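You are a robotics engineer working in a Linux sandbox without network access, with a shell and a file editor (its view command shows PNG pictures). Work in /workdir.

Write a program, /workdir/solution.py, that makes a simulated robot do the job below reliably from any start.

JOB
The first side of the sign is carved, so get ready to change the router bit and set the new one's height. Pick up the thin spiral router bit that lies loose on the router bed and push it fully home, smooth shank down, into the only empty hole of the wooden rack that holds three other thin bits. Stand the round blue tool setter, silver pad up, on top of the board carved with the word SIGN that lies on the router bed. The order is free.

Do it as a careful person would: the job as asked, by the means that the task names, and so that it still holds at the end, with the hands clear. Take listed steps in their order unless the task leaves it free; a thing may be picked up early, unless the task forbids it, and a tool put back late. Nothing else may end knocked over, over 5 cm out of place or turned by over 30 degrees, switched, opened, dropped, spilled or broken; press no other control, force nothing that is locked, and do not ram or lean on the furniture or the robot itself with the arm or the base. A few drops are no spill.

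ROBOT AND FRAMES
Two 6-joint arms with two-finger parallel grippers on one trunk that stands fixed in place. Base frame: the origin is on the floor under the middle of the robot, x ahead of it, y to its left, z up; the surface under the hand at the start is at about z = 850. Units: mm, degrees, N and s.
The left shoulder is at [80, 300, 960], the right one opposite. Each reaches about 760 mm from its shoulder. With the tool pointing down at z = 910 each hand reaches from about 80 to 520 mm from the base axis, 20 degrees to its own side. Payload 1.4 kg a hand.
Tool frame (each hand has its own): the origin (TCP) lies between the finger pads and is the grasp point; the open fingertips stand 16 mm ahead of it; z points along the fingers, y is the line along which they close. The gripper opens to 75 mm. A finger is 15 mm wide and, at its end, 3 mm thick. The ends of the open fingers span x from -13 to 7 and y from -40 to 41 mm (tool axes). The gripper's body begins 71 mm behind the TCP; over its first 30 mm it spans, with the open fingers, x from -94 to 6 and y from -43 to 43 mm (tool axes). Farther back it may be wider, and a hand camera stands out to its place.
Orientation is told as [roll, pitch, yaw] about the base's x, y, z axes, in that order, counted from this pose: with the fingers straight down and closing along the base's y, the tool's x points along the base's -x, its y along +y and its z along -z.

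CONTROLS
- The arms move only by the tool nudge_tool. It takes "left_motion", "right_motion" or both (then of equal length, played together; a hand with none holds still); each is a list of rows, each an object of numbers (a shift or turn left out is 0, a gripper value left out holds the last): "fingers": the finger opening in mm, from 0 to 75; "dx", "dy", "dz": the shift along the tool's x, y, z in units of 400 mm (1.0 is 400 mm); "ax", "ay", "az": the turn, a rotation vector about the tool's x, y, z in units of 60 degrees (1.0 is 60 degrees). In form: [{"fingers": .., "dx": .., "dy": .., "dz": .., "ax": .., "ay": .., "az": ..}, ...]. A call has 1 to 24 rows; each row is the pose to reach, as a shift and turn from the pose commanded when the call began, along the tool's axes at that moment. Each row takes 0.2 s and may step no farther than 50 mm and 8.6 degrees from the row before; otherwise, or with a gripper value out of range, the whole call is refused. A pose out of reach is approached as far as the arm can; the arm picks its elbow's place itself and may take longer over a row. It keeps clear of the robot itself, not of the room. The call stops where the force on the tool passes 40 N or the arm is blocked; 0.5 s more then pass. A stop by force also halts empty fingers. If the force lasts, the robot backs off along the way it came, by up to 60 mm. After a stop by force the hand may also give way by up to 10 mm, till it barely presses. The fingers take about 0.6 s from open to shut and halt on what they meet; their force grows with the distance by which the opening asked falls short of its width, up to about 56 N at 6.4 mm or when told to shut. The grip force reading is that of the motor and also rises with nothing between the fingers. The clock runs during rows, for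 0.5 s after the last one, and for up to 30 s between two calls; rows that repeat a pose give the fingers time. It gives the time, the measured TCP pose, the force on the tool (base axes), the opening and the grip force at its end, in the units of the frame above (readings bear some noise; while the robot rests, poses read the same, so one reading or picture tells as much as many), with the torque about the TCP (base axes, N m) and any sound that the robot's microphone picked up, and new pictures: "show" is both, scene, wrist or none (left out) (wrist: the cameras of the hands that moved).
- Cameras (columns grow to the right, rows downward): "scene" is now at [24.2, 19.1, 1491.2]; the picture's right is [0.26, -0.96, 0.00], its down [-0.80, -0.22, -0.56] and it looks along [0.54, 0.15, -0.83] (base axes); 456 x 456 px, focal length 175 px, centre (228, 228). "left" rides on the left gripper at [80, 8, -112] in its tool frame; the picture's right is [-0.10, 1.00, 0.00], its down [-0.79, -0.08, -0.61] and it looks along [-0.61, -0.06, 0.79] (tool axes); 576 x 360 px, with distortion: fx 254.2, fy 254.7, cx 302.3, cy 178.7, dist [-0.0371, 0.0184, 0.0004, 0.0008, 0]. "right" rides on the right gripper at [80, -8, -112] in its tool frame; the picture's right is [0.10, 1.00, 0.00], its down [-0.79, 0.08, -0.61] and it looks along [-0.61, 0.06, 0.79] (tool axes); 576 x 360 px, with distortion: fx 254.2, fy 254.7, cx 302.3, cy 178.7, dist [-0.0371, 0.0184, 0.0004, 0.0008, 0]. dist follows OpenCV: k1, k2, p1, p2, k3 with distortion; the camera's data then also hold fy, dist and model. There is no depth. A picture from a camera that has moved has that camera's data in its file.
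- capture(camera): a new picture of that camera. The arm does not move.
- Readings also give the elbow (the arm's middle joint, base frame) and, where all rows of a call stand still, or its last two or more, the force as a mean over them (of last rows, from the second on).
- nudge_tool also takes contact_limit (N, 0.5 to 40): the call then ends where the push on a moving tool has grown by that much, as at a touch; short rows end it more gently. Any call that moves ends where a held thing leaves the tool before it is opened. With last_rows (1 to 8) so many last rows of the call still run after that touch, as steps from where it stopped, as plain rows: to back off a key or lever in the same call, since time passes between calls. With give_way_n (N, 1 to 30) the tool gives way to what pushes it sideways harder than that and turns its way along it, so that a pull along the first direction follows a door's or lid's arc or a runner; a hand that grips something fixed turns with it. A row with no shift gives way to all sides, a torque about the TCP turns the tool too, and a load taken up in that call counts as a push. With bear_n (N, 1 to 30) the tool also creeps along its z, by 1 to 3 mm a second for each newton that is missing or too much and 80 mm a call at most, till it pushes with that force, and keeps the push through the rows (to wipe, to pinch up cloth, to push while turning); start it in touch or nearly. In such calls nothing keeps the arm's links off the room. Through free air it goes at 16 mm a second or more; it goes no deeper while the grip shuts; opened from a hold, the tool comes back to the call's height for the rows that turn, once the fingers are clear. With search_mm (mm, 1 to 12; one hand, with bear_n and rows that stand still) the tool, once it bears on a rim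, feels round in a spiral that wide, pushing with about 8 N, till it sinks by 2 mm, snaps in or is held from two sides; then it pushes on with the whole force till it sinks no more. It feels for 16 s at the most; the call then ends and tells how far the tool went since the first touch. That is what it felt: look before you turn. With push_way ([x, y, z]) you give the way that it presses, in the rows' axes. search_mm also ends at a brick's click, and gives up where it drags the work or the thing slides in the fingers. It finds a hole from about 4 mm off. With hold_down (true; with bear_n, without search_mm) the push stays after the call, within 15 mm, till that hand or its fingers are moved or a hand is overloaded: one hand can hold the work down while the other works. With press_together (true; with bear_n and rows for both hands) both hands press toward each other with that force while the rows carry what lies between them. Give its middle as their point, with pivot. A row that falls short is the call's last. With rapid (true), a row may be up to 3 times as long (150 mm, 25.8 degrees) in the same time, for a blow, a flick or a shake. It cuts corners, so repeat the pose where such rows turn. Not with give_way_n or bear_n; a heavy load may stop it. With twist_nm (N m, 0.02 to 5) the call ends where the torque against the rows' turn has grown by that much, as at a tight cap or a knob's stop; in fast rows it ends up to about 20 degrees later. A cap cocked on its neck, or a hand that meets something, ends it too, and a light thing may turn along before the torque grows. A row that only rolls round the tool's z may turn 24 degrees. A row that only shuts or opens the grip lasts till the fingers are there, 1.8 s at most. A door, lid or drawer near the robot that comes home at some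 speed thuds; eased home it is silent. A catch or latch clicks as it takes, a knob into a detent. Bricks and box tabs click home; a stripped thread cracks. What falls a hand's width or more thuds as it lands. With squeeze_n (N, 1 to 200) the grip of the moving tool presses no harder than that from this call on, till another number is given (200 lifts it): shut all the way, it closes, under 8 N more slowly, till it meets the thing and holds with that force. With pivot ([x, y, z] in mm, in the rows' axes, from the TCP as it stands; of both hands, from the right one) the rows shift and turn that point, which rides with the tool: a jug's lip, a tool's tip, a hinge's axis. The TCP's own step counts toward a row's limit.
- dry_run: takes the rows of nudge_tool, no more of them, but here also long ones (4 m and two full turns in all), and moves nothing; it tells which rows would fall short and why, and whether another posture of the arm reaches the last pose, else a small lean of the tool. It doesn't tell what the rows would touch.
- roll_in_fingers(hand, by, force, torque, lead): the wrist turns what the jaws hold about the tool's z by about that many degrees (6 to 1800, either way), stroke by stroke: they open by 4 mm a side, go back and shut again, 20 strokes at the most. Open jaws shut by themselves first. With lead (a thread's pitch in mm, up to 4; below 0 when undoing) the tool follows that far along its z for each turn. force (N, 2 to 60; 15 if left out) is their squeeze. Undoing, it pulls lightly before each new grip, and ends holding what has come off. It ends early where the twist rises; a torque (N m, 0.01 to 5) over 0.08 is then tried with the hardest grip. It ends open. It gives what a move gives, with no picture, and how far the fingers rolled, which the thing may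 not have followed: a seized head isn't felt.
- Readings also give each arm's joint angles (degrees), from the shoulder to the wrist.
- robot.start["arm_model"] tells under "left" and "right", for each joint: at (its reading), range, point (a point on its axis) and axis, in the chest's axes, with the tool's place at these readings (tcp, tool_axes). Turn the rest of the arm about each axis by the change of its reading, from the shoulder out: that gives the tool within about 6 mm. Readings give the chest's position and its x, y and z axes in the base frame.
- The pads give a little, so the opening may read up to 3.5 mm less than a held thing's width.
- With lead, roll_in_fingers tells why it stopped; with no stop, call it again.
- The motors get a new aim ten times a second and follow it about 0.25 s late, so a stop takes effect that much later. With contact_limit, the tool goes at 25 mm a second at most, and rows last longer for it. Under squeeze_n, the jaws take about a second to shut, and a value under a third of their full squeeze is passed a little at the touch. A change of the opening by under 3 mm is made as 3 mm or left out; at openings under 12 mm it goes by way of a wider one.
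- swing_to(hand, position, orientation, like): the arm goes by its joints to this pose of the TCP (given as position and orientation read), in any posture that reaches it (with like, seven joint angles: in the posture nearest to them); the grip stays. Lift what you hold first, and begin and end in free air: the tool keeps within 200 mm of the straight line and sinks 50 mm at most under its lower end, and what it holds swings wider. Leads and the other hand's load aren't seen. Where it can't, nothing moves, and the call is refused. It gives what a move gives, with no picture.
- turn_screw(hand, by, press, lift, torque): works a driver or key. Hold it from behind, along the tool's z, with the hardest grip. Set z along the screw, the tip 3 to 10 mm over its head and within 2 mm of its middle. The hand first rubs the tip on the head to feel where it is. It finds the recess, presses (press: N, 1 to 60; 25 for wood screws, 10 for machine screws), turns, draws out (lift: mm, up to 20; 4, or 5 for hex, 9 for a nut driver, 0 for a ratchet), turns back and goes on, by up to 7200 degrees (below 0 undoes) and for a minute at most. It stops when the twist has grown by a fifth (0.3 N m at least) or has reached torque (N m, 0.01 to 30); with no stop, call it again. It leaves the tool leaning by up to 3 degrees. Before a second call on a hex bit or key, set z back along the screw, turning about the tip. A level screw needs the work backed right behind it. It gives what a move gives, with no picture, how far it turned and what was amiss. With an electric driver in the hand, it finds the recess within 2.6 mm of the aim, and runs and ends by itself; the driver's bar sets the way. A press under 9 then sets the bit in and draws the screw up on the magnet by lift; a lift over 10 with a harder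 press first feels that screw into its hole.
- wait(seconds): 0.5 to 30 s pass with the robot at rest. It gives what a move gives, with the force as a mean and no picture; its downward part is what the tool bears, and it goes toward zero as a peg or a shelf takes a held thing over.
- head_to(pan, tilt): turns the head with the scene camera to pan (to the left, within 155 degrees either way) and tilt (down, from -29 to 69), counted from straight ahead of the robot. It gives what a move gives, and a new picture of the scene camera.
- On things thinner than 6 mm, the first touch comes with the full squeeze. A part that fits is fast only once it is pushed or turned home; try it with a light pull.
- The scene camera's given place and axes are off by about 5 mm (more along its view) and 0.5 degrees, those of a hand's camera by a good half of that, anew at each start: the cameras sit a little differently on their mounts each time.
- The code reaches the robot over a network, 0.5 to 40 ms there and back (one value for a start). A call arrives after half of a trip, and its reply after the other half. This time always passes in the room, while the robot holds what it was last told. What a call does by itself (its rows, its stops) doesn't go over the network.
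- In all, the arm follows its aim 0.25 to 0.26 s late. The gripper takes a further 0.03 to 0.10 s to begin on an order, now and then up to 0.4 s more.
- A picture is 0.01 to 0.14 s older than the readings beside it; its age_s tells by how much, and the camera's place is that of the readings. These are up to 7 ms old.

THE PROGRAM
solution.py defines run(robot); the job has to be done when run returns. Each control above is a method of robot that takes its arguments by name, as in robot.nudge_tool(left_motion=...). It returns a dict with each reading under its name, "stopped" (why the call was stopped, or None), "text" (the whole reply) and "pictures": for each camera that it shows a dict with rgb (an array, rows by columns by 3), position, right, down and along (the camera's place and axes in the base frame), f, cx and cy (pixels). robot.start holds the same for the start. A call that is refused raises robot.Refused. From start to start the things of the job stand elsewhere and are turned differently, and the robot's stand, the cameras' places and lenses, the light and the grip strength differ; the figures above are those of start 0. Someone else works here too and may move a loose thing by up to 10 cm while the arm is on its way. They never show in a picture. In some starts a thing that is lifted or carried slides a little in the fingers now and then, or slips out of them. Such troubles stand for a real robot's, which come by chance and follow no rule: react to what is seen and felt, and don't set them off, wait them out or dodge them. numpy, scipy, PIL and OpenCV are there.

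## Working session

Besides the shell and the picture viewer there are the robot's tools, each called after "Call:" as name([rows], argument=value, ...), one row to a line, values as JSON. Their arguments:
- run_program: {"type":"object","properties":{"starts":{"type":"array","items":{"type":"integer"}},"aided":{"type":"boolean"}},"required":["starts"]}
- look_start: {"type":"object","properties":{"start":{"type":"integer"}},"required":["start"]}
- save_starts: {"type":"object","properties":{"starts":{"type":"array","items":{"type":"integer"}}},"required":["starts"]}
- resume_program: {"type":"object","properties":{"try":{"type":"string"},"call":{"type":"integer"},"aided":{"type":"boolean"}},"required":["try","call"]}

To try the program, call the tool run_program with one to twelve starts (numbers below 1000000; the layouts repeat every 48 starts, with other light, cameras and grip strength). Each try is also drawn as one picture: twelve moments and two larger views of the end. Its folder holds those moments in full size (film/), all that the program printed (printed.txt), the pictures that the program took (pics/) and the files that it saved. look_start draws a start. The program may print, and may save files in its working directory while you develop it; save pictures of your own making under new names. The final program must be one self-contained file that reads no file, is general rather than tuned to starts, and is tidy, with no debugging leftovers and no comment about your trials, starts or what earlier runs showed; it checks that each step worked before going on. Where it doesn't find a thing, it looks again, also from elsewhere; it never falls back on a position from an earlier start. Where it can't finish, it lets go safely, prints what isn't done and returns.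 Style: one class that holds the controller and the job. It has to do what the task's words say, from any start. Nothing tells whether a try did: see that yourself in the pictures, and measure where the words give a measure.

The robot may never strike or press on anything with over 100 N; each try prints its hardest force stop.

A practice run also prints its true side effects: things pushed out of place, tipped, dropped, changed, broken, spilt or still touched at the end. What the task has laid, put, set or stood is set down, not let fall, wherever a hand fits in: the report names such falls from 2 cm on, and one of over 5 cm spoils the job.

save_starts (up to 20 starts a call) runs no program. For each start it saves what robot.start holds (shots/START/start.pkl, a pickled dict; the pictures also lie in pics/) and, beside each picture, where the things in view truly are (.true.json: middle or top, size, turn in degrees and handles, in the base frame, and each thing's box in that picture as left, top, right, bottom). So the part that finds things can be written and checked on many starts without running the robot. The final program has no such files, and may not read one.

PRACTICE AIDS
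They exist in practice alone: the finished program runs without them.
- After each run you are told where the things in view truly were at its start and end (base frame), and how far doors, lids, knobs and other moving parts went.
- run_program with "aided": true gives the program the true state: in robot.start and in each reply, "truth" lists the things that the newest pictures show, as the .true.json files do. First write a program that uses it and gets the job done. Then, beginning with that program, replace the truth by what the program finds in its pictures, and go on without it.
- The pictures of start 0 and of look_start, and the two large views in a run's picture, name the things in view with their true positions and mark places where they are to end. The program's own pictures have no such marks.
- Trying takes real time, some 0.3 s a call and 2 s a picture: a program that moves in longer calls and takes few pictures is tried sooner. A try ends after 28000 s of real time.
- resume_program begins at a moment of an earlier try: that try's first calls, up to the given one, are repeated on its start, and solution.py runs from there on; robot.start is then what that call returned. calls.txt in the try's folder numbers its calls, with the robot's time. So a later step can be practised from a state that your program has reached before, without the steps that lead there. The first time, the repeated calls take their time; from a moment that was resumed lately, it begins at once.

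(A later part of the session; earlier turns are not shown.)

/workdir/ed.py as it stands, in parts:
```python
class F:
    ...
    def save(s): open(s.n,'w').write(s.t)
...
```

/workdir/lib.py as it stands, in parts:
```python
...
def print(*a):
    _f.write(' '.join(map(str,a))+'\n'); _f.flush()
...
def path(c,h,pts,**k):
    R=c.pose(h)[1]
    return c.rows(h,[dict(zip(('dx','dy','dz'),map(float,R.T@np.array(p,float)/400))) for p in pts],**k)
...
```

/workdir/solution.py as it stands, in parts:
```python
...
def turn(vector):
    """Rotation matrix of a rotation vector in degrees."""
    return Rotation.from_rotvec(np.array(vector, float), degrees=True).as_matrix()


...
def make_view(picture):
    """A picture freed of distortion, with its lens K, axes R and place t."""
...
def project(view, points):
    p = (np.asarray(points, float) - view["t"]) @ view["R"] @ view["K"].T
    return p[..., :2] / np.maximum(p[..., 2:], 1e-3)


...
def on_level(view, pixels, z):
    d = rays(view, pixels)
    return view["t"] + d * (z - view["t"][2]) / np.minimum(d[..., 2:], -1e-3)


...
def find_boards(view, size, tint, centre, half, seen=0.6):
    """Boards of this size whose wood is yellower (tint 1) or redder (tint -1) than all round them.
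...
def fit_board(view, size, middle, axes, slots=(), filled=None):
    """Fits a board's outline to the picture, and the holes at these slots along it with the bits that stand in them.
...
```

Call:
run_program(starts=[1002,1003,1004,1005,1006,1007,1008,1009,1010,1011,1012,1013])

```text
start 1002: the program ran to its end; ended at 265 s after 238 calls; force stops 0; side effects: none; picture: runs/052_start1002/film.png
truly, at the start (base frame, mm): spiral router bit middle [469.0, -130.0, 852.0], turned 90.0 degrees; front bit rack hole top [480.0, -228.0, 854.0], turned 180.0 degrees; tool setter middle [377.0, 244.0, 858.0], turned -100.0 degrees; carved sign middle [438.0, 453.0, 856.0], turned 153.0 degrees; tool setter pad middle [377.0, 244.0, 868.0], slid to -0.0 (shut 0.0, open 3.0); fine router bit middle [480.0, -312.0, 873.0], turned 180.0 degrees; ball-nose router bit middle [480.0, -284.0, 873.0], turned 180.0 degrees; bit rack middle [480.0, -270.0, 860.0], turned 180.0 degrees; engraving router bit middle [480.0, -256.0, 873.0], turned 180.0 degrees; down jog key middle [616.0, -458.0, 903.0], slid to -0.0 (shut 0.0, open 3.0); hold-down clamp middle [661.0, 221.0, 860.0], turned 91.0 degrees; right jog key middle [645.0, -430.0, 903.0], slid to -0.0 (shut 0.0, open 3.0); collet spanner middle [673.0, -298.0, 852.0], turned 0.0 degrees; locating pin middle [610.0, -75.0, 876.0], turned -90.0 degrees; up jog key middle [672.0, -458.0, 903.0], slid to -0.0 (shut 0.0, open 3.0); program dial middle [635.0, -515.0, 909.0], turned to 180.0 degrees (shut 0.0, open 180.0)
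truly, at the end (base frame, mm): spiral router bit middle [481.0, -228.0, 873.0], turned -172.0 degrees; front bit rack hole top [480.0, -228.0, 854.0], turned -180.0 degrees; tool setter middle [442.0, 465.0, 870.0], turned -64.0 degrees; carved sign middle [438.0, 453.0, 856.0], turned 153.0 degrees; ball-nose router bit middle [480.0, -284.0, 873.0], turned -180.0 degrees; engraving router bit middle [480.0, -256.0, 873.0], turned -180.0 degrees; fine router bit middle [480.0, -312.0, 873.0], turned -180.0 degrees; tool setter pad middle [442.0, 465.0, 880.0], slid to -0.0 (shut 0.0, open 3.0); bit rack middle [480.0, -270.0, 860.0], turned -180.0 degrees; forward jog key middle [620.0, -403.0, 903.0], slid to -0.0 (shut 0.0, open 3.0); down jog key middle [616.0, -458.0, 903.0], slid to -0.0 (shut 0.0, open 3.0); right jog key middle [645.0, -430.0, 903.0], slid to -0.0 (shut 0.0, open 3.0); collet spanner middle [673.0, -298.0, 852.0], turned 0.0 degrees; locating pin middle [610.0, -75.0, 876.0], turned -90.0 degrees; up jog key middle [672.0, -458.0, 903.0], slid to -0.0 (shut 0.0, open 3.0); program dial middle [635.0, -515.0, 909.0], turned to 180.0 degrees (shut 0.0, open 180.0)
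truly, parts that move: tool setter pad slides from 0 (shut) to 3 (open) mm: -0 at the start, -0 to -0 on the way, -0 at the end; down jog key slides from 0 (shut) to 3 (open) mm: -0 at the start, -0 to -0 on the way, -0 at the end; right jog key slides from 0 (shut) to 3 (open) mm: -0 at the start, -0 to -0 on the way, -0 at the end; up jog key slides from 0 (shut) to 3 (open) mm: -0 at the start, -0 to -0 on the way, -0 at the end; program dial turns from 0 (shut) to 180 (open) degrees: 180 at the start, 180 to 180 on the way, 180 at the end; forward jog key slides from 0 (shut) to 3 (open) mm: -0 at the start, -0 to -0 on the way, -0 at the end; home key slides from 0 (shut) to 3 (open) mm: -0 at the start, -0 to -0 on the way, -0 at the end; left jog key slides from 0 (shut) to 3 (open) mm: -0 at the start, -0 to -0 on the way, -0 at the end

start 1003: the program ran to its end; ended at 441 s after 398 calls; force stops 0; side effects: none; picture: runs/052_start1003/film.png
truly, at the start (base frame, mm): front bit rack hole top [580.0, -278.0, 854.0], turned 180.0 degrees; tool setter middle [483.0, 40.0, 858.0], turned 153.0 degrees; carved sign middle [571.0, 333.0, 856.0], turned 121.0 degrees; bit rack middle [580.0, -320.0, 860.0], turned 180.0 degrees; tool setter pad middle [483.0, 40.0, 868.0], slid to -0.0 (shut 0.0, open 3.0); locating pin middle [710.0, -125.0, 876.0], turned -90.0 degrees; collet spanner middle [773.0, -348.0, 852.0], turned 0.0 degrees; locating pin middle [740.0, -125.0, 876.0], turned -90.0 degrees; wing nut middle [759.0, 171.0, 876.0], turned -90.0 degrees; hold-down clamp middle [761.0, 171.0, 860.0], turned 91.0 degrees; pin block middle [755.0, -125.0, 860.0], turned -90.0 degrees; locating pin middle [770.0, -125.0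, 876.0], turned -90.0 degrees; home key middle [799.0, -453.0, 903.0], slid to -0.0 (shut 0.0, open 3.0); locating pin middle [800.0, -125.0, 876.0], turned -90.0 degrees
truly, at the end (base frame, mm): spiral router bit middle [578.0, -280.0, 873.0], turned 49.0 degrees; front bit rack hole top [578.0, -280.0, 854.0], turned -179.0 degrees; tool setter middle [582.0, 341.0, 870.0], turned -170.0 degrees; carved sign middle [571.0, 333.0, 856.0], turned 121.0 degrees; engraving router bit middle [578.0, -308.0, 873.0], turned -179.0 degrees; ball-nose router bit middle [579.0, -336.0, 873.0], turned -179.0 degrees; fine router bit middle [580.0, -364.0, 873.0], turned -179.0 degrees; bit rack middle [579.0, -322.0, 860.0], turned -179.0 degrees; tool setter pad middle [582.0, 341.0, 880.0], slid to -0.0 (shut 0.0, open 3.0); forward jog key middle [720.0, -453.0, 903.0], slid to -0.0 (shut 0.0, open 3.0); down jog key middle [716.0, -508.0, 903.0], slid to -0.0 (shut 0.0, open 3.0); right jog key middle [745.0, -480.0, 903.0], slid to -0.0 (shut 0.0, open 3.0); collet spanner middle [773.0, -348.0, 852.0], turned 0.0 degrees; locating pin middle [710.0, -125.0, 876.0], turned -90.0 degrees; locating pin middle [740.0, -125.0, 876.0], turned -90.0 degrees; up jog key middle [772.0, -508.0, 903.0], slid to -0.0 (shut 0.0, open 3.0)
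truly, parts that move: tool setter pad slides from 0 (shut) to 3 (open) mm: -0 at the start, -0 to -0 on the way, -0 at the end; home key slides from 0 (shut) to 3 (open) mm: -0 at the start, -0 to -0 on the way, -0 at the end; forward jog key slides from 0 (shut) to 3 (open) mm: -0 at the start, -0 to -0 on the way, -0 at the end; right jog key slides from 0 (shut) to 3 (open) mm: -0 at the start, -0 to -0 on the way, -0 at the end; program dial turns from 0 (shut) to 180 (open) degrees: 180 at the start, 180 to 180 on the way, 180 at the end; pause key slides from 0 (shut) to 3 (open) mm: -0 at the start, -0 to -0 on the way, -0 at the end; power switch turns from 0 (shut) to 90 (open) degrees: 0 at the start, 0 to 0 on the way, 0 at the end; down jog key slides from 0 (shut) to 3 (open) mm: -0 at the start, -0 to -0 on the way, -0 at the end

start 1004: the program ran to its end; ended at 419 s after 380 calls; force stops 0; side effects: none; picture: runs/052_start1004/film.png
truly, at the start (base frame, mm): spiral router bit middle [469.0, -130.0, 852.0], turned 90.0 degrees; front bit rack hole top [480.0, -228.0, 854.0], turned 180.0 degrees; tool setter middle [434.0, 81.0, 858.0], turned 163.0 degrees; carved sign middle [553.0, 485.0, 856.0], turned -73.0 degrees; fine router bit middle [480.0, -312.0, 873.0], turned 180.0 degrees; ball-nose router bit middle [480.0, -284.0, 873.0], turned 180.0 degrees; bit rack middle [480.0, -270.0, 860.0], turned 180.0 degrees; engraving router bit middle [480.0, -256.0, 873.0], turned 180.0 degrees; tool setter pad middle [434.0, 81.0, 868.0], slid to -0.0 (shut 0.0, open 3.0); down jog key middle [616.0, -458.0, 903.0], slid to -0.0 (shut 0.0, open 3.0); hold-down clamp middle [661.0, 221.0, 860.0], turned 91.0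 degrees; right jog key middle [645.0, -430.0, 903.0], slid to -0.0 (shut 0.0, open 3.0); collet spanner middle [673.0, -298.0, 852.0], turned 0.0 degrees; locating pin middle [610.0, -75.0, 876.0], turned -90.0 degrees; up jog key middle [672.0, -458.0, 903.0], slid to -0.0 (shut 0.0, open 3.0); program dial middle [635.0, -515.0, 909.0], turned to 180.0 degrees (shut 0.0, open 180.0)
truly, at the end (base frame, mm): spiral router bit middle [481.0, -230.0, 873.0], turned -37.0 degrees; front bit rack hole top [480.0, -229.0, 854.0], turned -180.0 degrees; tool setter middle [552.0, 479.0, 870.0], turned -148.0 degrees; carved sign middle [553.0, 485.0, 856.0], turned -73.0 degrees; engraving router bit middle [480.0, -257.0, 873.0], turned -180.0 degrees; ball-nose router bit middle [480.0, -285.0, 873.0], turned -180.0 degrees; fine router bit middle [481.0, -313.0, 873.0], turned -180.0 degrees; bit rack middle [480.0, -271.0, 860.0], turned -180.0 degrees; tool setter pad middle [552.0, 479.0, 880.0], slid to -0.0 (shut 0.0, open 3.0); forward jog key middle [620.0, -403.0, 903.0], slid to -0.0 (shut 0.0, open 3.0); left jog key middle [645.0, -376.0, 903.0], slid to -0.0 (shut 0.0, open 3.0); down jog key middle [616.0, -458.0, 903.0], slid to -0.0 (shut 0.0, open 3.0); right jog key middle [645.0, -430.0, 903.0], slid to -0.0 (shut 0.0, open 3.0); collet spanner middle [673.0, -298.0, 852.0], turned 0.0 degrees; back jog key middle [670.0, -403.0, 903.0], slid to -0.0 (shut 0.0, open 3.0); home key middle [699.0, -403.0, 903.0], slid to -0.0 (shut 0.0, open 3.0)
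truly, parts that move: tool setter pad slides from 0 (shut) to 3 (open) mm: -0 at the start, -0 to -0 on the way, -0 at the end; down jog key slides from 0 (shut) to 3 (open) mm: -0 at the start, -0 to -0 on the way, -0 at the end; right jog key slides from 0 (shut) to 3 (open) mm: -0 at the start, -0 to -0 on the way, -0 at the end; up jog key slides from 0 (shut) to 3 (open) mm: -0 at the start, -0 to -0 on the way, -0 at the end; program dial turns from 0 (shut) to 180 (open) degrees: 180 at the start, 180 to 180 on the way, 180 at the end; home key slides from 0 (shut) to 3 (open) mm: -0 at the start, -0 to -0 on the way, -0 at the end; forward jog key slides from 0 (shut) to 3 (open) mm: -0 at the start, -0 to -0 on the way, -0 at the end; left jog key slides from 0 (shut) to 3 (open) mm: -0 at the start, -0 to -0 on the way, -0 at the end

start 1005: the program ran to its end; ended at 597 s after 559 calls; force stops 0; side effects: none; picture: runs/052_start1005/film.png
truly, at the start (base frame, mm): front bit rack hole top [530.0, -228.0, 854.0], turned 180.0 degrees; tool setter middle [607.0, 145.0, 858.0], turned -141.0 degrees; carved sign middle [457.0, 344.0, 856.0], turned 4.0 degrees; ball-nose router bit middle [530.0, -284.0, 873.0], turned 180.0 degrees; bit rack middle [530.0, -270.0, 860.0], turned 180.0 degrees; engraving router bit middle [530.0, -256.0, 873.0], turned 180.0 degrees; tool setter pad middle [607.0, 145.0, 868.0], slid to -0.0 (shut 0.0, open 3.0); down jog key middle [666.0, -458.0, 903.0], slid to -0.0 (shut 0.0, open 3.0); hold-down clamp middle [711.0, 221.0, 860.0], turned 91.0 degrees; collet spanner middle [723.0, -298.0, 852.0], turned 0.0 degrees; locating pin middle [660.0, -75.0, 876.0], turned -90.0 degrees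; program dial middle [685.0, -515.0, 909.0], turned to 180.0 degrees (shut 0.0, open 180.0); locating pin middle [690.0, -75.0, 876.0], turned -90.0 degrees; pin block middle [705.0, -75.0, 860.0], turned -90.0 degrees; locating pin middle [720.0, -75.0, 876.0], turned -90.0 degrees; marker pen middle [794.0, -178.0, 859.0], turned -84.0 degrees
truly, at the end (base frame, mm): spiral router bit middle [529.0, -231.0, 873.0], turned -172.0 degrees; front bit rack hole top [529.0, -231.0, 854.0], turned -179.0 degrees; tool setter middle [460.0, 335.0, 870.0], turned -118.0 degrees; carved sign middle [457.0, 344.0, 856.0], turned 4.0 degrees; engraving router bit middle [529.0, -259.0, 873.0], turned -179.0 degrees; ball-nose router bit middle [530.0, -287.0, 873.0], turned -179.0 degrees; tool setter pad middle [460.0, 335.0, 880.0], slid to -0.0 (shut 0.0, open 3.0); fine router bit middle [530.0, -315.0, 873.0], turned -179.0 degrees; bit rack middle [530.0, -273.0, 860.0], turned -179.0 degrees; forward jog key middle [670.0, -403.0, 903.0], slid to -0.0 (shut 0.0, open 3.0); down jog key middle [666.0, -458.0, 903.0], slid to -0.0 (shut 0.0, open 3.0); right jog key middle [695.0, -430.0, 903.0], slid to -0.0 (shut 0.0, open 3.0); collet spanner middle [723.0, -298.0, 852.0], turned 0.0 degrees; locating pin middle [660.0, -75.0, 876.0], turned -90.0 degrees; locating pin middle [690.0, -75.0, 876.0], turned -90.0 degrees; up jog key middle [722.0, -458.0, 903.0], slid to -0.0 (shut 0.0, open 3.0)
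truly, parts that move: tool setter pad slides from 0 (shut) to 3 (open) mm: -0 at the start, -0 to -0 on the way, -0 at the end; down jog key slides from 0 (shut) to 3 (open) mm: -0 at the start, -0 to -0 on the way, -0 at the end; program dial turns from 0 (shut) to 180 (open) degrees: 180 at the start, 180 to 180 on the way, 180 at the end; power switch turns from 0 (shut) to 90 (open) degrees: 0 at the start, 0 to 0 on the way, 0 at the end; forward jog key slides from 0 (shut) to 3 (open) mm: -0 at the start, -0 to -0 on the way, -0 at the end; right jog key slides from 0 (shut) to 3 (open) mm: -0 at the start, -0 to -0 on the way, -0 at the end; up jog key slides from 0 (shut) to 3 (open) mm: -0 at the start, -0 to -0 on the way, -0 at the end; left jog key slides from 0 (shut) to 3 (open) mm: -0 at the start, -0 to -0 on the way, -0 at the end

start 1006: the program ran to its end; ended at 621 s after 569 calls; force stops 0; side effects: none; picture: runs/052_start1006/film.png
truly, at the start (base frame, mm): front bit rack hole top [530.0, -278.0, 854.0], turned 180.0 degrees; tool setter middle [473.0, 92.0, 858.0], turned 153.0 degrees; carved sign middle [505.0, 298.0, 856.0], turned 95.0 degrees; bit rack middle [530.0, -320.0, 860.0], turned 180.0 degrees; tool setter pad middle [473.0, 92.0, 868.0], slid to -0.0 (shut 0.0, open 3.0); locating pin middle [660.0, -125.0, 876.0], turned -90.0 degrees; collet spanner middle [723.0, -348.0, 852.0], turned 0.0 degrees; wing nut middle [709.0, 171.0, 876.0], turned -90.0 degrees; locating pin middle [690.0, -125.0, 876.0], turned -90.0 degrees; hold-down clamp middle [711.0, 171.0, 860.0], turned 91.0 degrees; pin block middle [705.0, -125.0, 860.0], turned -90.0 degrees; locating pin middle [720.0,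 -125.0, 876.0], turned -90.0 degrees; locating pin middle [750.0, -125.0, 876.0], turned -90.0 degrees; marker pen middle [794.0, -228.0, 859.0], turned -84.0 degrees
truly, at the end (base frame, mm): spiral router bit middle [527.0, -283.0, 873.0], turned 180.0 degrees; front bit rack hole top [527.0, -283.0, 854.0], turned -178.0 degrees; tool setter middle [516.0, 290.0, 870.0], turned -180.0 degrees; carved sign middle [505.0, 298.0, 856.0], turned 95.0 degrees; engraving router bit middle [528.0, -311.0, 873.0], turned -178.0 degrees; ball-nose router bit middle [529.0, -339.0, 873.0], turned -178.0 degrees; bit rack middle [528.0, -325.0, 860.0], turned -178.0 degrees; fine router bit middle [530.0, -367.0, 873.0], turned -178.0 degrees; tool setter pad middle [516.0, 290.0, 880.0], slid to -0.0 (shut 0.0, open 3.0); collet spanner middle [723.0, -348.0, 852.0], turned 0.0 degrees; locating pin middle [660.0, -125.0, 876.0], turned -90.0 degrees; down jog key middle [666.0, -508.0, 903.0], slid to -0.0 (shut 0.0, open 3.0); locating pin middle [690.0, -125.0, 876.0], turned -90.0 degrees; pin block middle [705.0, -125.0, 860.0], turned -90.0 degrees; locating pin middle [720.0, -125.0, 876.0], turned -90.0 degrees; wing nut middle [709.0, 171.0, 876.0], turned -90.0 degrees
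truly, parts that move: tool setter pad slides from 0 (shut) to 3 (open) mm: -0 at the start, -0 to -0 on the way, -0 at the end; forward jog key slides from 0 (shut) to 3 (open) mm: -0 at the start, -0 to -0 on the way, -0 at the end; down jog key slides from 0 (shut) to 3 (open) mm: -0 at the start, -0 to -0 on the way, -0 at the end; home key slides from 0 (shut) to 3 (open) mm: -0 at the start, -0 to -0 on the way, -0 at the end; program dial turns from 0 (shut) to 180 (open) degrees: 180 at the start, 180 to 180 on the way, 180 at the end; pause key slides from 0 (shut) to 3 (open) mm: -0 at the start, -0 to -0 on the way, -0 at the end; left jog key slides from 0 (shut) to 3 (open) mm: -0 at the start, -0 to -0 on the way, -0 at the end; right jog key slides from 0 (shut) to 3 (open) mm: -0 at the start, -0 to -0 on the way, -0 at the end

start 1007: the program ran to its end; ended at 592 s after 556 calls; force stops 0; side effects: none; picture: runs/052_start1007/film.png
truly, at the start (base frame, mm): front bit rack hole top [480.0, -278.0, 854.0], turned 180.0 degrees; tool setter middle [479.0, 60.0, 858.0], turned 68.0 degrees; carved sign middle [444.0, 266.0, 856.0], turned 23.0 degrees; engraving router bit middle [480.0, -306.0, 873.0], turned 180.0 degrees; bit rack middle [480.0, -320.0, 860.0], turned 180.0 degrees; ball-nose router bit middle [480.0, -334.0, 873.0], turned 180.0 degrees; tool setter pad middle [479.0, 60.0, 868.0], slid to -0.0 (shut 0.0, open 3.0); forward jog key middle [620.0, -453.0, 903.0], slid to -0.0 (shut 0.0, open 3.0); locating pin middle [610.0, -125.0, 876.0], turned -90.0 degrees; left jog key middle [645.0, -426.0, 903.0], slid to -0.0 (shut 0.0, open 3.0); collet spanner middle [673.0, -348.0, 852.0], turned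 0.0 degrees; wing nut middle [659.0, 171.0, 876.0], turned -90.0 degrees; hold-down clamp middle [661.0, 171.0, 860.0], turned 91.0 degrees; locating pin middle [640.0, -125.0, 876.0], turned -90.0 degrees; down jog key middle [616.0, -508.0, 903.0], slid to -0.0 (shut 0.0, open 3.0); right jog key middle [645.0, -480.0, 903.0], slid to -0.0 (shut 0.0, open 3.0)
truly, at the end (base frame, mm): spiral router bit middle [476.0, -288.0, 873.0], turned -173.0 degrees; front bit rack hole top [475.0, -288.0, 854.0], turned -174.0 degrees; tool setter middle [447.0, 254.0, 870.0], turned 93.0 degrees; carved sign middle [444.0, 266.0, 856.0], turned 23.0 degrees; engraving router bit middle [478.0, -316.0, 873.0], turned -174.0 degrees; ball-nose router bit middle [481.0, -344.0, 873.0], turned -174.0 degrees; tool setter pad middle [447.0, 254.0, 880.0], slid to -0.0 (shut 0.0, open 3.0); fine router bit middle [483.0, -372.0, 873.0], turned -174.0 degrees; bit rack middle [479.0, -330.0, 860.0], turned -174.0 degrees; down jog key middle [616.0, -508.0, 903.0], slid to -0.0 (shut 0.0, open 3.0); collet spanner middle [673.0, -348.0, 852.0], turned 0.0 degrees; locating pin middle [610.0, -125.0, 876.0], turned -90.0 degrees; locating pin middle [640.0, -125.0, 876.0], turned -90.0 degrees; wing nut middle [659.0, 171.0, 876.0], turned -90.0 degrees; program dial middle [635.0, -565.0, 909.0], turned to 180.0 degrees (shut 0.0, open 180.0); hold-down clamp middle [661.0, 171.0, 860.0], turned 91.0 degrees
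truly, parts that move: tool setter pad slides from 0 (shut) to 3 (open) mm: -0 at the start, -0 to -0 on the way, -0 at the end; forward jog key slides from 0 (shut) to 3 (open) mm: -0 at the start, -0 to -0 on the way, -0 at the end; left jog key slides from 0 (shut) to 3 (open) mm: -0 at the start, -0 to -0 on the way, -0 at the end; down jog key slides from 0 (shut) to 3 (open) mm: -0 at the start, -0 to -0 on the way, -0 at the end; right jog key slides from 0 (shut) to 3 (open) mm: -0 at the start, -0 to -0 on the way, -0 at the end; back jog key slides from 0 (shut) to 3 (open) mm: -0 at the start, -0 to -0 on the way, -0 at the end; home key slides from 0 (shut) to 3 (open) mm: -0 at the start, -0 to -0 on the way, -0 at the end; up jog key slides from 0 (shut) to 3 (open) mm: -0 at the start, -0 to -0 on the way, -0 at the end

start 1008: the program ran to its end; ended at 366 s after 316 calls; force stops 0; side effects: none; picture: runs/052_start1008/film.png
truly, at the start (base frame, mm): front bit rack hole top [530.0, -228.0, 854.0], turned 180.0 degrees; tool setter middle [623.0, 185.0, 858.0], turned 68.0 degrees; carved sign middle [537.0, 498.0, 856.0], turned -120.0 degrees; ball-nose router bit middle [530.0, -284.0, 873.0], turned 180.0 degrees; bit rack middle [530.0, -270.0, 860.0], turned 180.0 degrees; engraving router bit middle [530.0, -256.0, 873.0], turned 180.0 degrees; down jog key middle [666.0, -458.0, 903.0], slid to -0.0 (shut 0.0, open 3.0); wing nut middle [709.0, 221.0, 876.0], turned -90.0 degrees; hold-down clamp middle [711.0, 221.0, 860.0], turned 91.0 degrees; right jog key middle [695.0, -430.0, 903.0], slid to -0.0 (shut 0.0, open 3.0); collet spanner middle [723.0, -298.0, 852.0], turned 0.0 degrees; locating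 pin middle [660.0, -75.0, 876.0], turned -90.0 degrees; program dial middle [685.0, -515.0, 909.0], turned to 180.0 degrees (shut 0.0, open 180.0); locating pin middle [690.0, -75.0, 876.0], turned -90.0 degrees; pin block middle [705.0, -75.0, 860.0], turned -90.0 degrees; locating pin middle [720.0, -75.0, 876.0], turned -90.0 degrees
truly, at the end (base frame, mm): spiral router bit middle [531.0, -230.0, 873.0], turned 144.0 degrees; front bit rack hole top [530.0, -231.0, 854.0], turned -180.0 degrees; tool setter middle [533.0, 495.0, 870.0], turned 107.0 degrees; carved sign middle [537.0, 498.0, 856.0], turned -120.0 degrees; engraving router bit middle [531.0, -259.0, 873.0], turned -180.0 degrees; ball-nose router bit middle [531.0, -287.0, 873.0], turned -180.0 degrees; fine router bit middle [531.0, -315.0, 873.0], turned -180.0 degrees; tool setter pad middle [533.0, 495.0, 880.0], slid to -0.0 (shut 0.0, open 3.0); bit rack middle [531.0, -273.0, 860.0], turned -180.0 degrees; forward jog key middle [670.0, -403.0, 903.0], slid to -0.0 (shut 0.0, open 3.0); down jog key middle [666.0, -458.0, 903.0], slid to -0.0 (shut 0.0, open 3.0); right jog key middle [695.0, -430.0, 903.0], slid to -0.0 (shut 0.0, open 3.0); collet spanner middle [723.0, -298.0, 852.0], turned 0.0 degrees; back jog key middle [720.0, -403.0, 903.0], slid to -0.0 (shut 0.0, open 3.0); locating pin middle [660.0, -75.0, 876.0], turned -90.0 degrees; locating pin middle [690.0, -75.0, 876.0], turned -90.0 degrees
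truly, parts that move: down jog key slides from 0 (shut) to 3 (open) mm: -0 at the start, -0 to -0 on the way, -0 at the end; right jog key slides from 0 (shut) to 3 (open) mm: -0 at the start, -0 to -0 on the way, -0 at the end; program dial turns from 0 (shut) to 180 (open) degrees: 180 at the start, 180 to 180 on the way, 180 at the end; power switch turns from 0 (shut) to 90 (open) degrees: 0 at the start, 0 to 0 on the way, 0 at the end; tool setter pad slides from 0 (shut) to 3 (open) mm: -0 at the start, -0 to -0 on the way, -0 at the end; forward jog key slides from 0 (shut) to 3 (open) mm: -0 at the start, -0 to -0 on the way, -0 at the end; back jog key slides from 0 (shut) to 3 (open) mm: -0 at the start, -0 to -0 on the way, -0 at the end; up jog key slides from 0 (shut) to 3 (open) mm: -0 at the start, -0 to -0 on the way, -0 at the end

start 1009: the program ran to its end; ended at 304 s after 271 calls; force stops 0; side effects: none; picture: runs/052_start1009/film.png
truly, at the start (base frame, mm): front bit rack hole top [480.0, -328.0, 854.0], turned 180.0 degrees; tool setter middle [554.0, 141.0, 858.0], turned -54.0 degrees; carved sign middle [478.0, 378.0, 856.0], turned -54.0 degrees; bit rack middle [480.0, -370.0, 860.0], turned 180.0 degrees; tool setter pad middle [554.0, 141.0, 868.0], slid to -0.0 (shut 0.0, open 3.0); pin block middle [655.0, -175.0, 860.0], turned -90.0 degrees; collet spanner middle [673.0, -398.0, 852.0], turned 0.0 degrees; forward jog key middle [620.0, -503.0, 903.0], slid to -0.0 (shut 0.0, open 3.0); left jog key middle [645.0, -476.0, 903.0], slid to -0.0 (shut 0.0, open 3.0); wing nut middle [659.0, 121.0, 876.0], turned -90.0 degrees; hold-down clamp middle [661.0, 121.0, 860.0], turned 91.0 degrees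; clamp bolt middle [659.0, 121.0, 863.0], turned -90.0 degrees; locating pin middle [700.0, -175.0, 876.0], turned -90.0 degrees; down jog key middle [616.0, -558.0, 903.0], slid to -0.0 (shut 0.0, open 3.0); right jog key middle [645.0, -530.0, 903.0], slid to -0.0 (shut 0.0, open 3.0); back jog key middle [670.0, -503.0, 903.0], slid to -0.0 (shut 0.0, open 3.0)
truly, at the end (base frame, mm): spiral router bit middle [483.0, -329.0, 873.0], turned 175.0 degrees; front bit rack hole top [482.0, -329.0, 854.0], turned 179.0 degrees; tool setter middle [469.0, 369.0, 870.0], turned -24.0 degrees; carved sign middle [478.0, 378.0, 856.0], turned -53.0 degrees; engraving router bit middle [482.0, -357.0, 873.0], turned 179.0 degrees; ball-nose router bit middle [481.0, -385.0, 873.0], turned 179.0 degrees; tool setter pad middle [469.0, 369.0, 880.0], slid to -0.0 (shut 0.0, open 3.0); fine router bit middle [481.0, -413.0, 873.0], turned 179.0 degrees; bit rack middle [482.0, -371.0, 860.0], turned 179.0 degrees; left jog key middle [645.0, -476.0, 903.0], slid to -0.0 (shut 0.0, open 3.0); down jog key middle [616.0, -558.0, 903.0], slid to -0.0 (shut 0.0, open 3.0); collet spanner middle [673.0, -398.0, 852.0], turned 0.0 degrees; locating pin middle [610.0, -175.0, 876.0], turned -90.0 degrees; home key middle [699.0, -503.0, 903.0], slid to -0.0 (shut 0.0, open 3.0); locating pin middle [640.0, -175.0, 876.0], turned -90.0 degrees; pin block middle [655.0, -175.0, 860.0], turned -90.0 degrees
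truly, parts that move: tool setter pad slides from 0 (shut) to 3 (open) mm: -0 at the start, -0 to -0 on the way, -0 at the end; forward jog key slides from 0 (shut) to 3 (open) mm: -0 at the start, -0 to -0 on the way, -0 at the end; left jog key slides from 0 (shut) to 3 (open) mm: -0 at the start, -0 to -0 on the way, -0 at the end; down jog key slides from 0 (shut) to 3 (open) mm: -0 at the start, -0 to -0 on the way, -0 at the end; right jog key slides from 0 (shut) to 3 (open) mm: -0 at the start, -0 to -0 on the way, -0 at the end; back jog key slides from 0 (shut) to 3 (open) mm: -0 at the start, -0 to -0 on the way, -0 at the end; home key slides from 0 (shut) to 3 (open) mm: -0 at the start, -0 to -0 on the way, -0 at the end; up jog key slides from 0 (shut) to 3 (open) mm: -0 at the start, -0 to -0 on the way, -0 at the end

start 1010: the program ran to its end; ended at 489 s after 448 calls; force stops 0; side effects: none; picture: runs/052_start1010/film.png
truly, at the start (base frame, mm): spiral router bit middle [469.0, -180.0, 852.0], turned 90.0 degrees; front bit rack hole top [480.0, -278.0, 854.0], turned 180.0 degrees; tool setter middle [465.0, 67.0, 858.0], turned 118.0 degrees; carved sign middle [412.0, 303.0, 856.0], turned 110.0 degrees; engraving router bit middle [480.0, -306.0, 873.0], turned 180.0 degrees; bit rack middle [480.0, -320.0, 860.0], turned 180.0 degrees; ball-nose router bit middle [480.0, -334.0, 873.0], turned 180.0 degrees; tool setter pad middle [465.0, 67.0, 868.0], slid to -0.0 (shut 0.0, open 3.0); forward jog key middle [620.0, -453.0, 903.0], slid to -0.0 (shut 0.0, open 3.0); locating pin middle [610.0, -125.0, 876.0], turned -90.0 degrees; collet spanner middle [673.0, -348.0, 852.0], turned 0.0 degrees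; wing nut middle [659.0, 171.0, 876.0], turned -90.0 degrees; hold-down clamp middle [661.0, 171.0, 860.0], turned 91.0 degrees; locating pin middle [640.0, -125.0, 876.0], turned -90.0 degrees; down jog key middle [616.0, -508.0, 903.0], slid to -0.0 (shut 0.0, open 3.0); right jog key middle [645.0, -480.0, 903.0], slid to -0.0 (shut 0.0, open 3.0)
truly, at the end (base frame, mm): spiral router bit middle [476.0, -279.0, 873.0], turned 180.0 degrees; front bit rack hole top [476.0, -280.0, 854.0], turned -178.0 degrees; tool setter middle [418.0, 313.0, 870.0], turned 138.0 degrees; carved sign middle [412.0, 303.0, 856.0], turned 110.0 degrees; engraving router bit middle [477.0, -308.0, 873.0], turned -178.0 degrees; ball-nose router bit middle [478.0, -336.0, 873.0], turned -178.0 degrees; tool setter pad middle [418.0, 313.0, 880.0], slid to -0.0 (shut 0.0, open 3.0); bit rack middle [478.0, -322.0, 860.0], turned -178.0 degrees; fine router bit middle [479.0, -364.0, 873.0], turned -178.0 degrees; collet spanner middle [673.0, -348.0, 852.0], turned 0.0 degrees; locating pin middle [610.0, -125.0, 876.0], turned -90.0 degrees; down jog key middle [616.0, -508.0, 903.0], slid to -0.0 (shut 0.0, open 3.0); locating pin middle [640.0, -125.0, 876.0], turned -90.0 degrees; pin block middle [655.0, -125.0, 860.0], turned -90.0 degrees; locating pin middle [670.0, -125.0, 876.0], turned -90.0 degrees; program dial middle [635.0, -565.0, 909.0], turned to 180.0 degrees (shut 0.0, open 180.0)
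truly, parts that move: tool setter pad slides from 0 (shut) to 3 (open) mm: -0 at the start, -0 to 1.1 on the way, -0 at the end; forward jog key slides from 0 (shut) to 3 (open) mm: -0 at the start, -0 to -0 on the way, -0 at the end; down jog key slides from 0 (shut) to 3 (open) mm: -0 at the start, -0 to -0 on the way, -0 at the end; right jog key slides from 0 (shut) to 3 (open) mm: -0 at the start, -0 to -0 on the way, -0 at the end; program dial turns from 0 (shut) to 180 (open) degrees: 180 at the start, 180 to 180 on the way, 180 at the end; left jog key slides from 0 (shut) to 3 (open) mm: -0 at the start, -0 to -0 on the way, -0 at the end; back jog key slides from 0 (shut) to 3 (open) mm: -0 at the start, -0 to -0 on the way, -0 at the end; home key slides from 0 (shut) to 3 (open) mm: -0 at the start, -0 to -0 on the way, -0 at the end

start 1011: the program ran to its end; ended at 351 s after 315 calls; force stops 0; side effects: none; picture: runs/052_start1011/film.png
truly, at the start (base frame, mm): spiral router bit middle [419.0, -180.0, 852.0], turned 90.0 degrees; front bit rack hole top [430.0, -278.0, 854.0], turned 180.0 degrees; tool setter middle [409.0, 127.0, 858.0], turned 33.0 degrees; carved sign middle [485.0, 397.0, 856.0], turned 77.0 degrees; engraving router bit middle [430.0, -306.0, 873.0], turned 180.0 degrees; bit rack middle [430.0, -320.0, 860.0], turned 180.0 degrees; ball-nose router bit middle [430.0, -334.0, 873.0], turned 180.0 degrees; tool setter pad middle [409.0, 127.0, 868.0], slid to -0.0 (shut 0.0, open 3.0); forward jog key middle [570.0, -453.0, 903.0], slid to -0.0 (shut 0.0, open 3.0); collet spanner middle [623.0, -348.0, 852.0], turned 0.0 degrees; locating pin middle [560.0, -125.0, 876.0], turned -90.0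 degrees; hold-down clamp middle [611.0, 171.0, 860.0], turned 91.0 degrees; locating pin middle [590.0, -125.0, 876.0], turned -90.0 degrees; right jog key middle [595.0, -480.0, 903.0], slid to -0.0 (shut 0.0, open 3.0); down jog key middle [566.0, -508.0, 903.0], slid to -0.0 (shut 0.0, open 3.0); back jog key middle [620.0, -453.0, 903.0], slid to -0.0 (shut 0.0, open 3.0)
truly, at the end (base frame, mm): spiral router bit middle [436.0, -280.0, 873.0], turned -177.0 degrees; front bit rack hole top [435.0, -280.0, 854.0], turned 178.0 degrees; tool setter middle [488.0, 396.0, 870.0], turned 69.0 degrees; carved sign middle [485.0, 399.0, 856.0], turned 77.0 degrees; engraving router bit middle [435.0, -308.0, 873.0], turned 178.0 degrees; ball-nose router bit middle [434.0, -336.0, 873.0], turned 178.0 degrees; fine router bit middle [433.0, -364.0, 873.0], turned 178.0 degrees; bit rack middle [434.0, -322.0, 860.0], turned 178.0 degrees; tool setter pad middle [488.0, 396.0, 880.0], slid to -0.0 (shut 0.0, open 3.0); down jog key middle [566.0, -508.0, 903.0], slid to -0.0 (shut 0.0, open 3.0); collet spanner middle [623.0, -348.0, 852.0], turned 0.0 degrees; locating pin middle [560.0, -125.0, 876.0], turned -90.0 degrees; locating pin middle [590.0, -125.0, 876.0], turned -90.0 degrees; program dial middle [585.0, -565.0, 909.0], turned to 180.0 degrees (shut 0.0, open 180.0); pin block middle [605.0, -125.0, 860.0], turned -90.0 degrees; locating pin middle [620.0, -125.0, 876.0], turned -90.0 degrees
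truly, parts that move: tool setter pad slides from 0 (shut) to 3 (open) mm: -0 at the start, -0 to -0 on the way, -0 at the end; forward jog key slides from 0 (shut) to 3 (open) mm: -0 at the start, -0 to -0 on the way, -0 at the end; right jog key slides from 0 (shut) to 3 (open) mm: -0 at the start, -0 to -0 on the way, -0 at the end; down jog key slides from 0 (shut) to 3 (open) mm: -0 at the start, -0 to -0 on the way, -0 at the end; back jog key slides from 0 (shut) to 3 (open) mm: -0 at the start, -0 to -0 on the way, -0 at the end; program dial turns from 0 (shut) to 180 (open) degrees: 180 at the start, 180 to 180 on the way, 180 at the end; up jog key slides from 0 (shut) to 3 (open) mm: -0 at the start, -0 to -0 on the way, -0 at the end; power switch turns from 0 (shut) to 90 (open) degrees: 0 at the start, 0 to 0 on the way, 0 at the end

start 1012: the program ran to its end; ended at 327 s after 294 calls; force stops 0; side effects: none; picture: runs/052_start1012/film.png
truly, at the start (base frame, mm): spiral router bit middle [469.0, -180.0, 852.0], turned 90.0 degrees; front bit rack hole top [480.0, -278.0, 854.0], turned 180.0 degrees; tool setter middle [487.0, 70.0, 858.0], turned -86.0 degrees; carved sign middle [414.0, 439.0, 856.0], turned 66.0 degrees; engraving router bit middle [480.0, -306.0, 873.0], turned 180.0 degrees; bit rack middle [480.0, -320.0, 860.0], turned 180.0 degrees; ball-nose router bit middle [480.0, -334.0, 873.0], turned 180.0 degrees; tool setter pad middle [487.0, 70.0, 868.0], slid to -0.0 (shut 0.0, open 3.0); forward jog key middle [620.0, -453.0, 903.0], slid to -0.0 (shut 0.0, open 3.0); locating pin middle [610.0, -125.0, 876.0], turned -90.0 degrees; collet spanner middle [673.0, -348.0, 852.0], turned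 0.0 degrees; hold-down clamp middle [661.0, 171.0, 860.0], turned 91.0 degrees; down jog key middle [616.0, -508.0, 903.0], slid to -0.0 (shut 0.0, open 3.0); locating pin middle [640.0, -125.0, 876.0], turned -90.0 degrees; right jog key middle [645.0, -480.0, 903.0], slid to -0.0 (shut 0.0, open 3.0); pin block middle [655.0, -125.0, 860.0], turned -90.0 degrees
truly, at the end (base frame, mm): spiral router bit middle [480.0, -279.0, 873.0], turned -134.0 degrees; front bit rack hole top [480.0, -279.0, 854.0], turned -180.0 degrees; tool setter middle [425.0, 437.0, 870.0], turned -33.0 degrees; carved sign middle [414.0, 439.0, 856.0], turned 66.0 degrees; engraving router bit middle [480.0, -307.0, 873.0], turned -180.0 degrees; ball-nose router bit middle [480.0, -335.0, 873.0], turned -180.0 degrees; fine router bit middle [480.0, -363.0, 873.0], turned -180.0 degrees; bit rack middle [480.0, -321.0, 860.0], turned -180.0 degrees; tool setter pad middle [425.0, 437.0, 880.0], slid to -0.0 (shut 0.0, open 3.0); left jog key middle [645.0, -426.0, 903.0], slid to -0.0 (shut 0.0, open 3.0); down jog key middle [616.0, -508.0, 903.0], slid to -0.0 (shut 0.0, open 3.0); collet spanner middle [673.0, -348.0, 852.0], turned 0.0 degrees; locating pin middle [610.0, -125.0, 876.0], turned -90.0 degrees; home key middle [699.0, -453.0, 903.0], slid to -0.0 (shut 0.0, open 3.0); locating pin middle [640.0, -125.0, 876.0], turned -90.0 degrees; pin block middle [655.0, -125.0, 860.0], turned -90.0 degrees
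truly, parts that move: tool setter pad slides from 0 (shut) to 3 (open) mm: -0 at the start, -0 to -0 on the way, -0 at the end; forward jog key slides from 0 (shut) to 3 (open) mm: -0 at the start, -0 to -0 on the way, -0 at the end; down jog key slides from 0 (shut) to 3 (open) mm: -0 at the start, -0 to -0 on the way, -0 at the end; right jog key slides from 0 (shut) to 3 (open) mm: -0 at the start, -0 to -0 on the way, -0 at the end; home key slides from 0 (shut) to 3 (open) mm: -0 at the start, -0 to -0 on the way, -0 at the end; up jog key slides from 0 (shut) to 3 (open) mm: -0 at the start, -0 to -0 on the way, -0 at the end; program dial turns from 0 (shut) to 180 (open) degrees: 180 at the start, 180 to 180 on the way, 180 at the end; pause key slides from 0 (shut) to 3 (open) mm: -0 at the start, -0 to -0 on the way, -0 at the end

start 1013: the program ran to its end; ended at 304 s after 271 calls; force stops 0; side effects: none; picture: runs/052_start1013/film.png
truly, at the start (base frame, mm): front bit rack hole top [580.0, -278.0, 854.0], turned 180.0 degrees; tool setter middle [585.0, 99.0, 858.0], turned 4.0 degrees; carved sign middle [622.0, 383.0, 856.0], turned 147.0 degrees; bit rack middle [580.0, -320.0, 860.0], turned 180.0 degrees; tool setter pad middle [585.0, 99.0, 868.0], slid to -0.0 (shut 0.0, open 3.0); collet spanner middle [773.0, -348.0, 852.0], turned 0.0 degrees; hold-down clamp middle [761.0, 171.0, 860.0], turned 91.0 degrees; pin block middle [755.0, -125.0, 860.0], turned -90.0 degrees
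truly, at the end (base frame, mm): spiral router bit middle [582.0, -280.0, 873.0], turned -178.0 degrees; front bit rack hole top [582.0, -280.0, 854.0], turned 179.0 degrees; tool setter middle [627.0, 394.0, 870.0], turned 38.0 degrees; carved sign middle [622.0, 383.0, 856.0], turned 147.0 degrees; engraving router bit middle [581.0, -308.0, 873.0], turned 179.0 degrees; ball-nose router bit middle [581.0, -336.0, 873.0], turned 179.0 degrees; fine router bit middle [581.0, -364.0, 873.0], turned 179.0 degrees; bit rack middle [581.0, -322.0, 860.0], turned 179.0 degrees; tool setter pad middle [627.0, 394.0, 880.0], slid to -0.0 (shut 0.0, open 3.0); down jog key middle [716.0, -508.0, 903.0], slid to -0.0 (shut 0.0, open 3.0); collet spanner middle [773.0, -348.0, 852.0], turned 0.0 degrees; locating pin middle [710.0, -125.0, 876.0], turned -90.0 degrees; locating pin middle [740.0, -125.0, 876.0], turned -90.0 degrees; pin block middle [755.0, -125.0, 860.0], turned -90.0 degrees; locating pin middle [770.0, -125.0, 876.0], turned -90.0 degrees; program dial middle [735.0, -565.0, 909.0], turned to 180.0 degrees (shut 0.0, open 180.0)
truly, parts that move: tool setter pad slides from 0 (shut) to 3 (open) mm: -0 at the start, -0 to -0 on the way, -0 at the end; program dial turns from 0 (shut) to 180 (open) degrees: 180 at the start, 180 to 180 on the way, 180 at the end; power switch turns from 0 (shut) to 90 (open) degrees: 0 at the start, 0 to 0 on the way, 0 at the end; emergency stop button slides from 0 (shut) to 8 (open) mm: 0 at the start, 0 to 0 on the way, 0 at the end; forward jog key slides from 0 (shut) to 3 (open) mm: -0 at the start, -0 to -0 on the way, -0 at the end; right jog key slides from 0 (shut) to 3 (open) mm: -0 at the start, -0 to -0 on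 the way, -0 at the end; down jog key slides from 0 (shut) to 3 (open) mm: -0 at the start, -0 to -0 on the way, -0 at the end; home key slides from 0 (shut) to 3 (open) mm: -0 at the start, -0 to -0 on the way, -0 at the end
```

```bash
cd /workdir; md5sum solution.py old/final_1.py; for d in runs/051_* runs/052_*; do echo "$d printed: [$(cat $d/printed.txt)] pics: $(ls $d/pics/*.png | wc -l)"; done; ls runs/052_start1010; head -5 runs/052_start1010/calls.txt | cut -c1-300; ls runs/052_start1010/pics | tail -12; ls runs/052_start1010/film
```

```text
7a647e569761e921f634dc08e4d2feb1  solution.py
7a647e569761e921f634dc08e4d2feb1  old/final_1.py
runs/051_start1000 printed: [] pics: 34
runs/051_start1001 printed: [] pics: 36
runs/052_start1002 printed: [] pics: 29
runs/052_start1003 printed: [] pics: 37
runs/052_start1004 printed: [] pics: 44
runs/052_start1005 printed: [] pics: 48
runs/052_start1006 printed: [] pics: 50
runs/052_start1007 printed: [] pics: 46
runs/052_start1008 printed: [] pics: 39
runs/052_start1009 printed: [] pics: 33
runs/052_start1010 printed: [] pics: 46
runs/052_start1011 printed: [] pics: 37
runs/052_start1012 printed: [] pics: 36
runs/052_start1013 printed: [] pics: 31
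calls.txt
film
film.png
pics
printed.txt
solution.py
1 1.4 s nudge_tool
2 2.9 s nudge_tool
3 5.7 s nudge_tool
4 6.4 s nudge_tool
5 7.7 s nudge_tool
402_right.json
402_right.png
424_right.json
424_right.png
443_right.json
443_right.png
478_right.json
478_right.png
487_right.json
487_right.png
491_left.json
491_left.png
00_0s.png
01_19s.png
02_54s.png
03_74s.png
04_97s.png
05_119s.png
06_168s.png
07_210s.png
08_256s.png
09_316s.png
10_432s.png
11_489s.png
```

```bash
cd /workdir; cat > chk_final.py <<'E'
import sys, glob, json, os
import numpy as np, cv2
from PIL import Image
import solution as S
def load(p):
    d=json.load(open(p[:-4]+'.json')); d['rgb']=np.array(Image.open(p).convert('RGB')); return d
dirs=sorted(sum([glob.glob('runs/%s_*'%a) for a in sys.argv[2:]],[]))
tiles=[]
for d in dirs:
    ps=sorted(glob.glob(d+'/pics/*_right.png'), key=lambda p:int(os.path.basename(p).split('_')[0]))
    pic=load(ps[-1])
    if 'f' not in pic: print(pic.keys())
    v=S.make_view(pic)
    c=S.on_level(v,np.array([302.,120.]),870)
    b=S.find_boards(v,S.RACK,-1,c,160)
    r=S.fit_board(v,S.RACK,b[0][1],S.turn(S.UP*b[0][2]),S.SLOTS)
    uv=S.project(v,r['middle']+10*S.UP)
    u0,v0=int(uv[0])-90,int(uv[1])-40
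    im=np.pad(v['rgb'],((100,100),(100,100),(0,0)))[v0+100:v0+180,u0+100:u0+280]
    im=(im/np.percentile(im,99)*255).clip(0,255).astype(np.uint8)
    im=cv2.resize(im,None,fx=4,fy=4,interpolation=cv2.INTER_LANCZOS4)
    cv2.putText(im,d[-4:],(5,25),0,0.8,(255,255,255),2)
    tiles.append(im)
while len(tiles)%2: tiles.append(np.zeros_like(tiles[0]))
Image.fromarray(np.vstack([np.hstack(tiles[i:i+2]) for i in range(0,len(tiles),2)])).save(sys.argv[1])
E
python3 chk_final.py chk_a.png 051 052; python3 -c "
from PIL import Image
i=Image.open('/workdir/chk_a.png');print(i.size);i.crop((0,0,1440,1280)).save('/workdir/chk_a1.png');i.crop((0,1280,1440,2240)).save('/workdir/chk_a2.png')"
```

```text
(1440, 2240)
```

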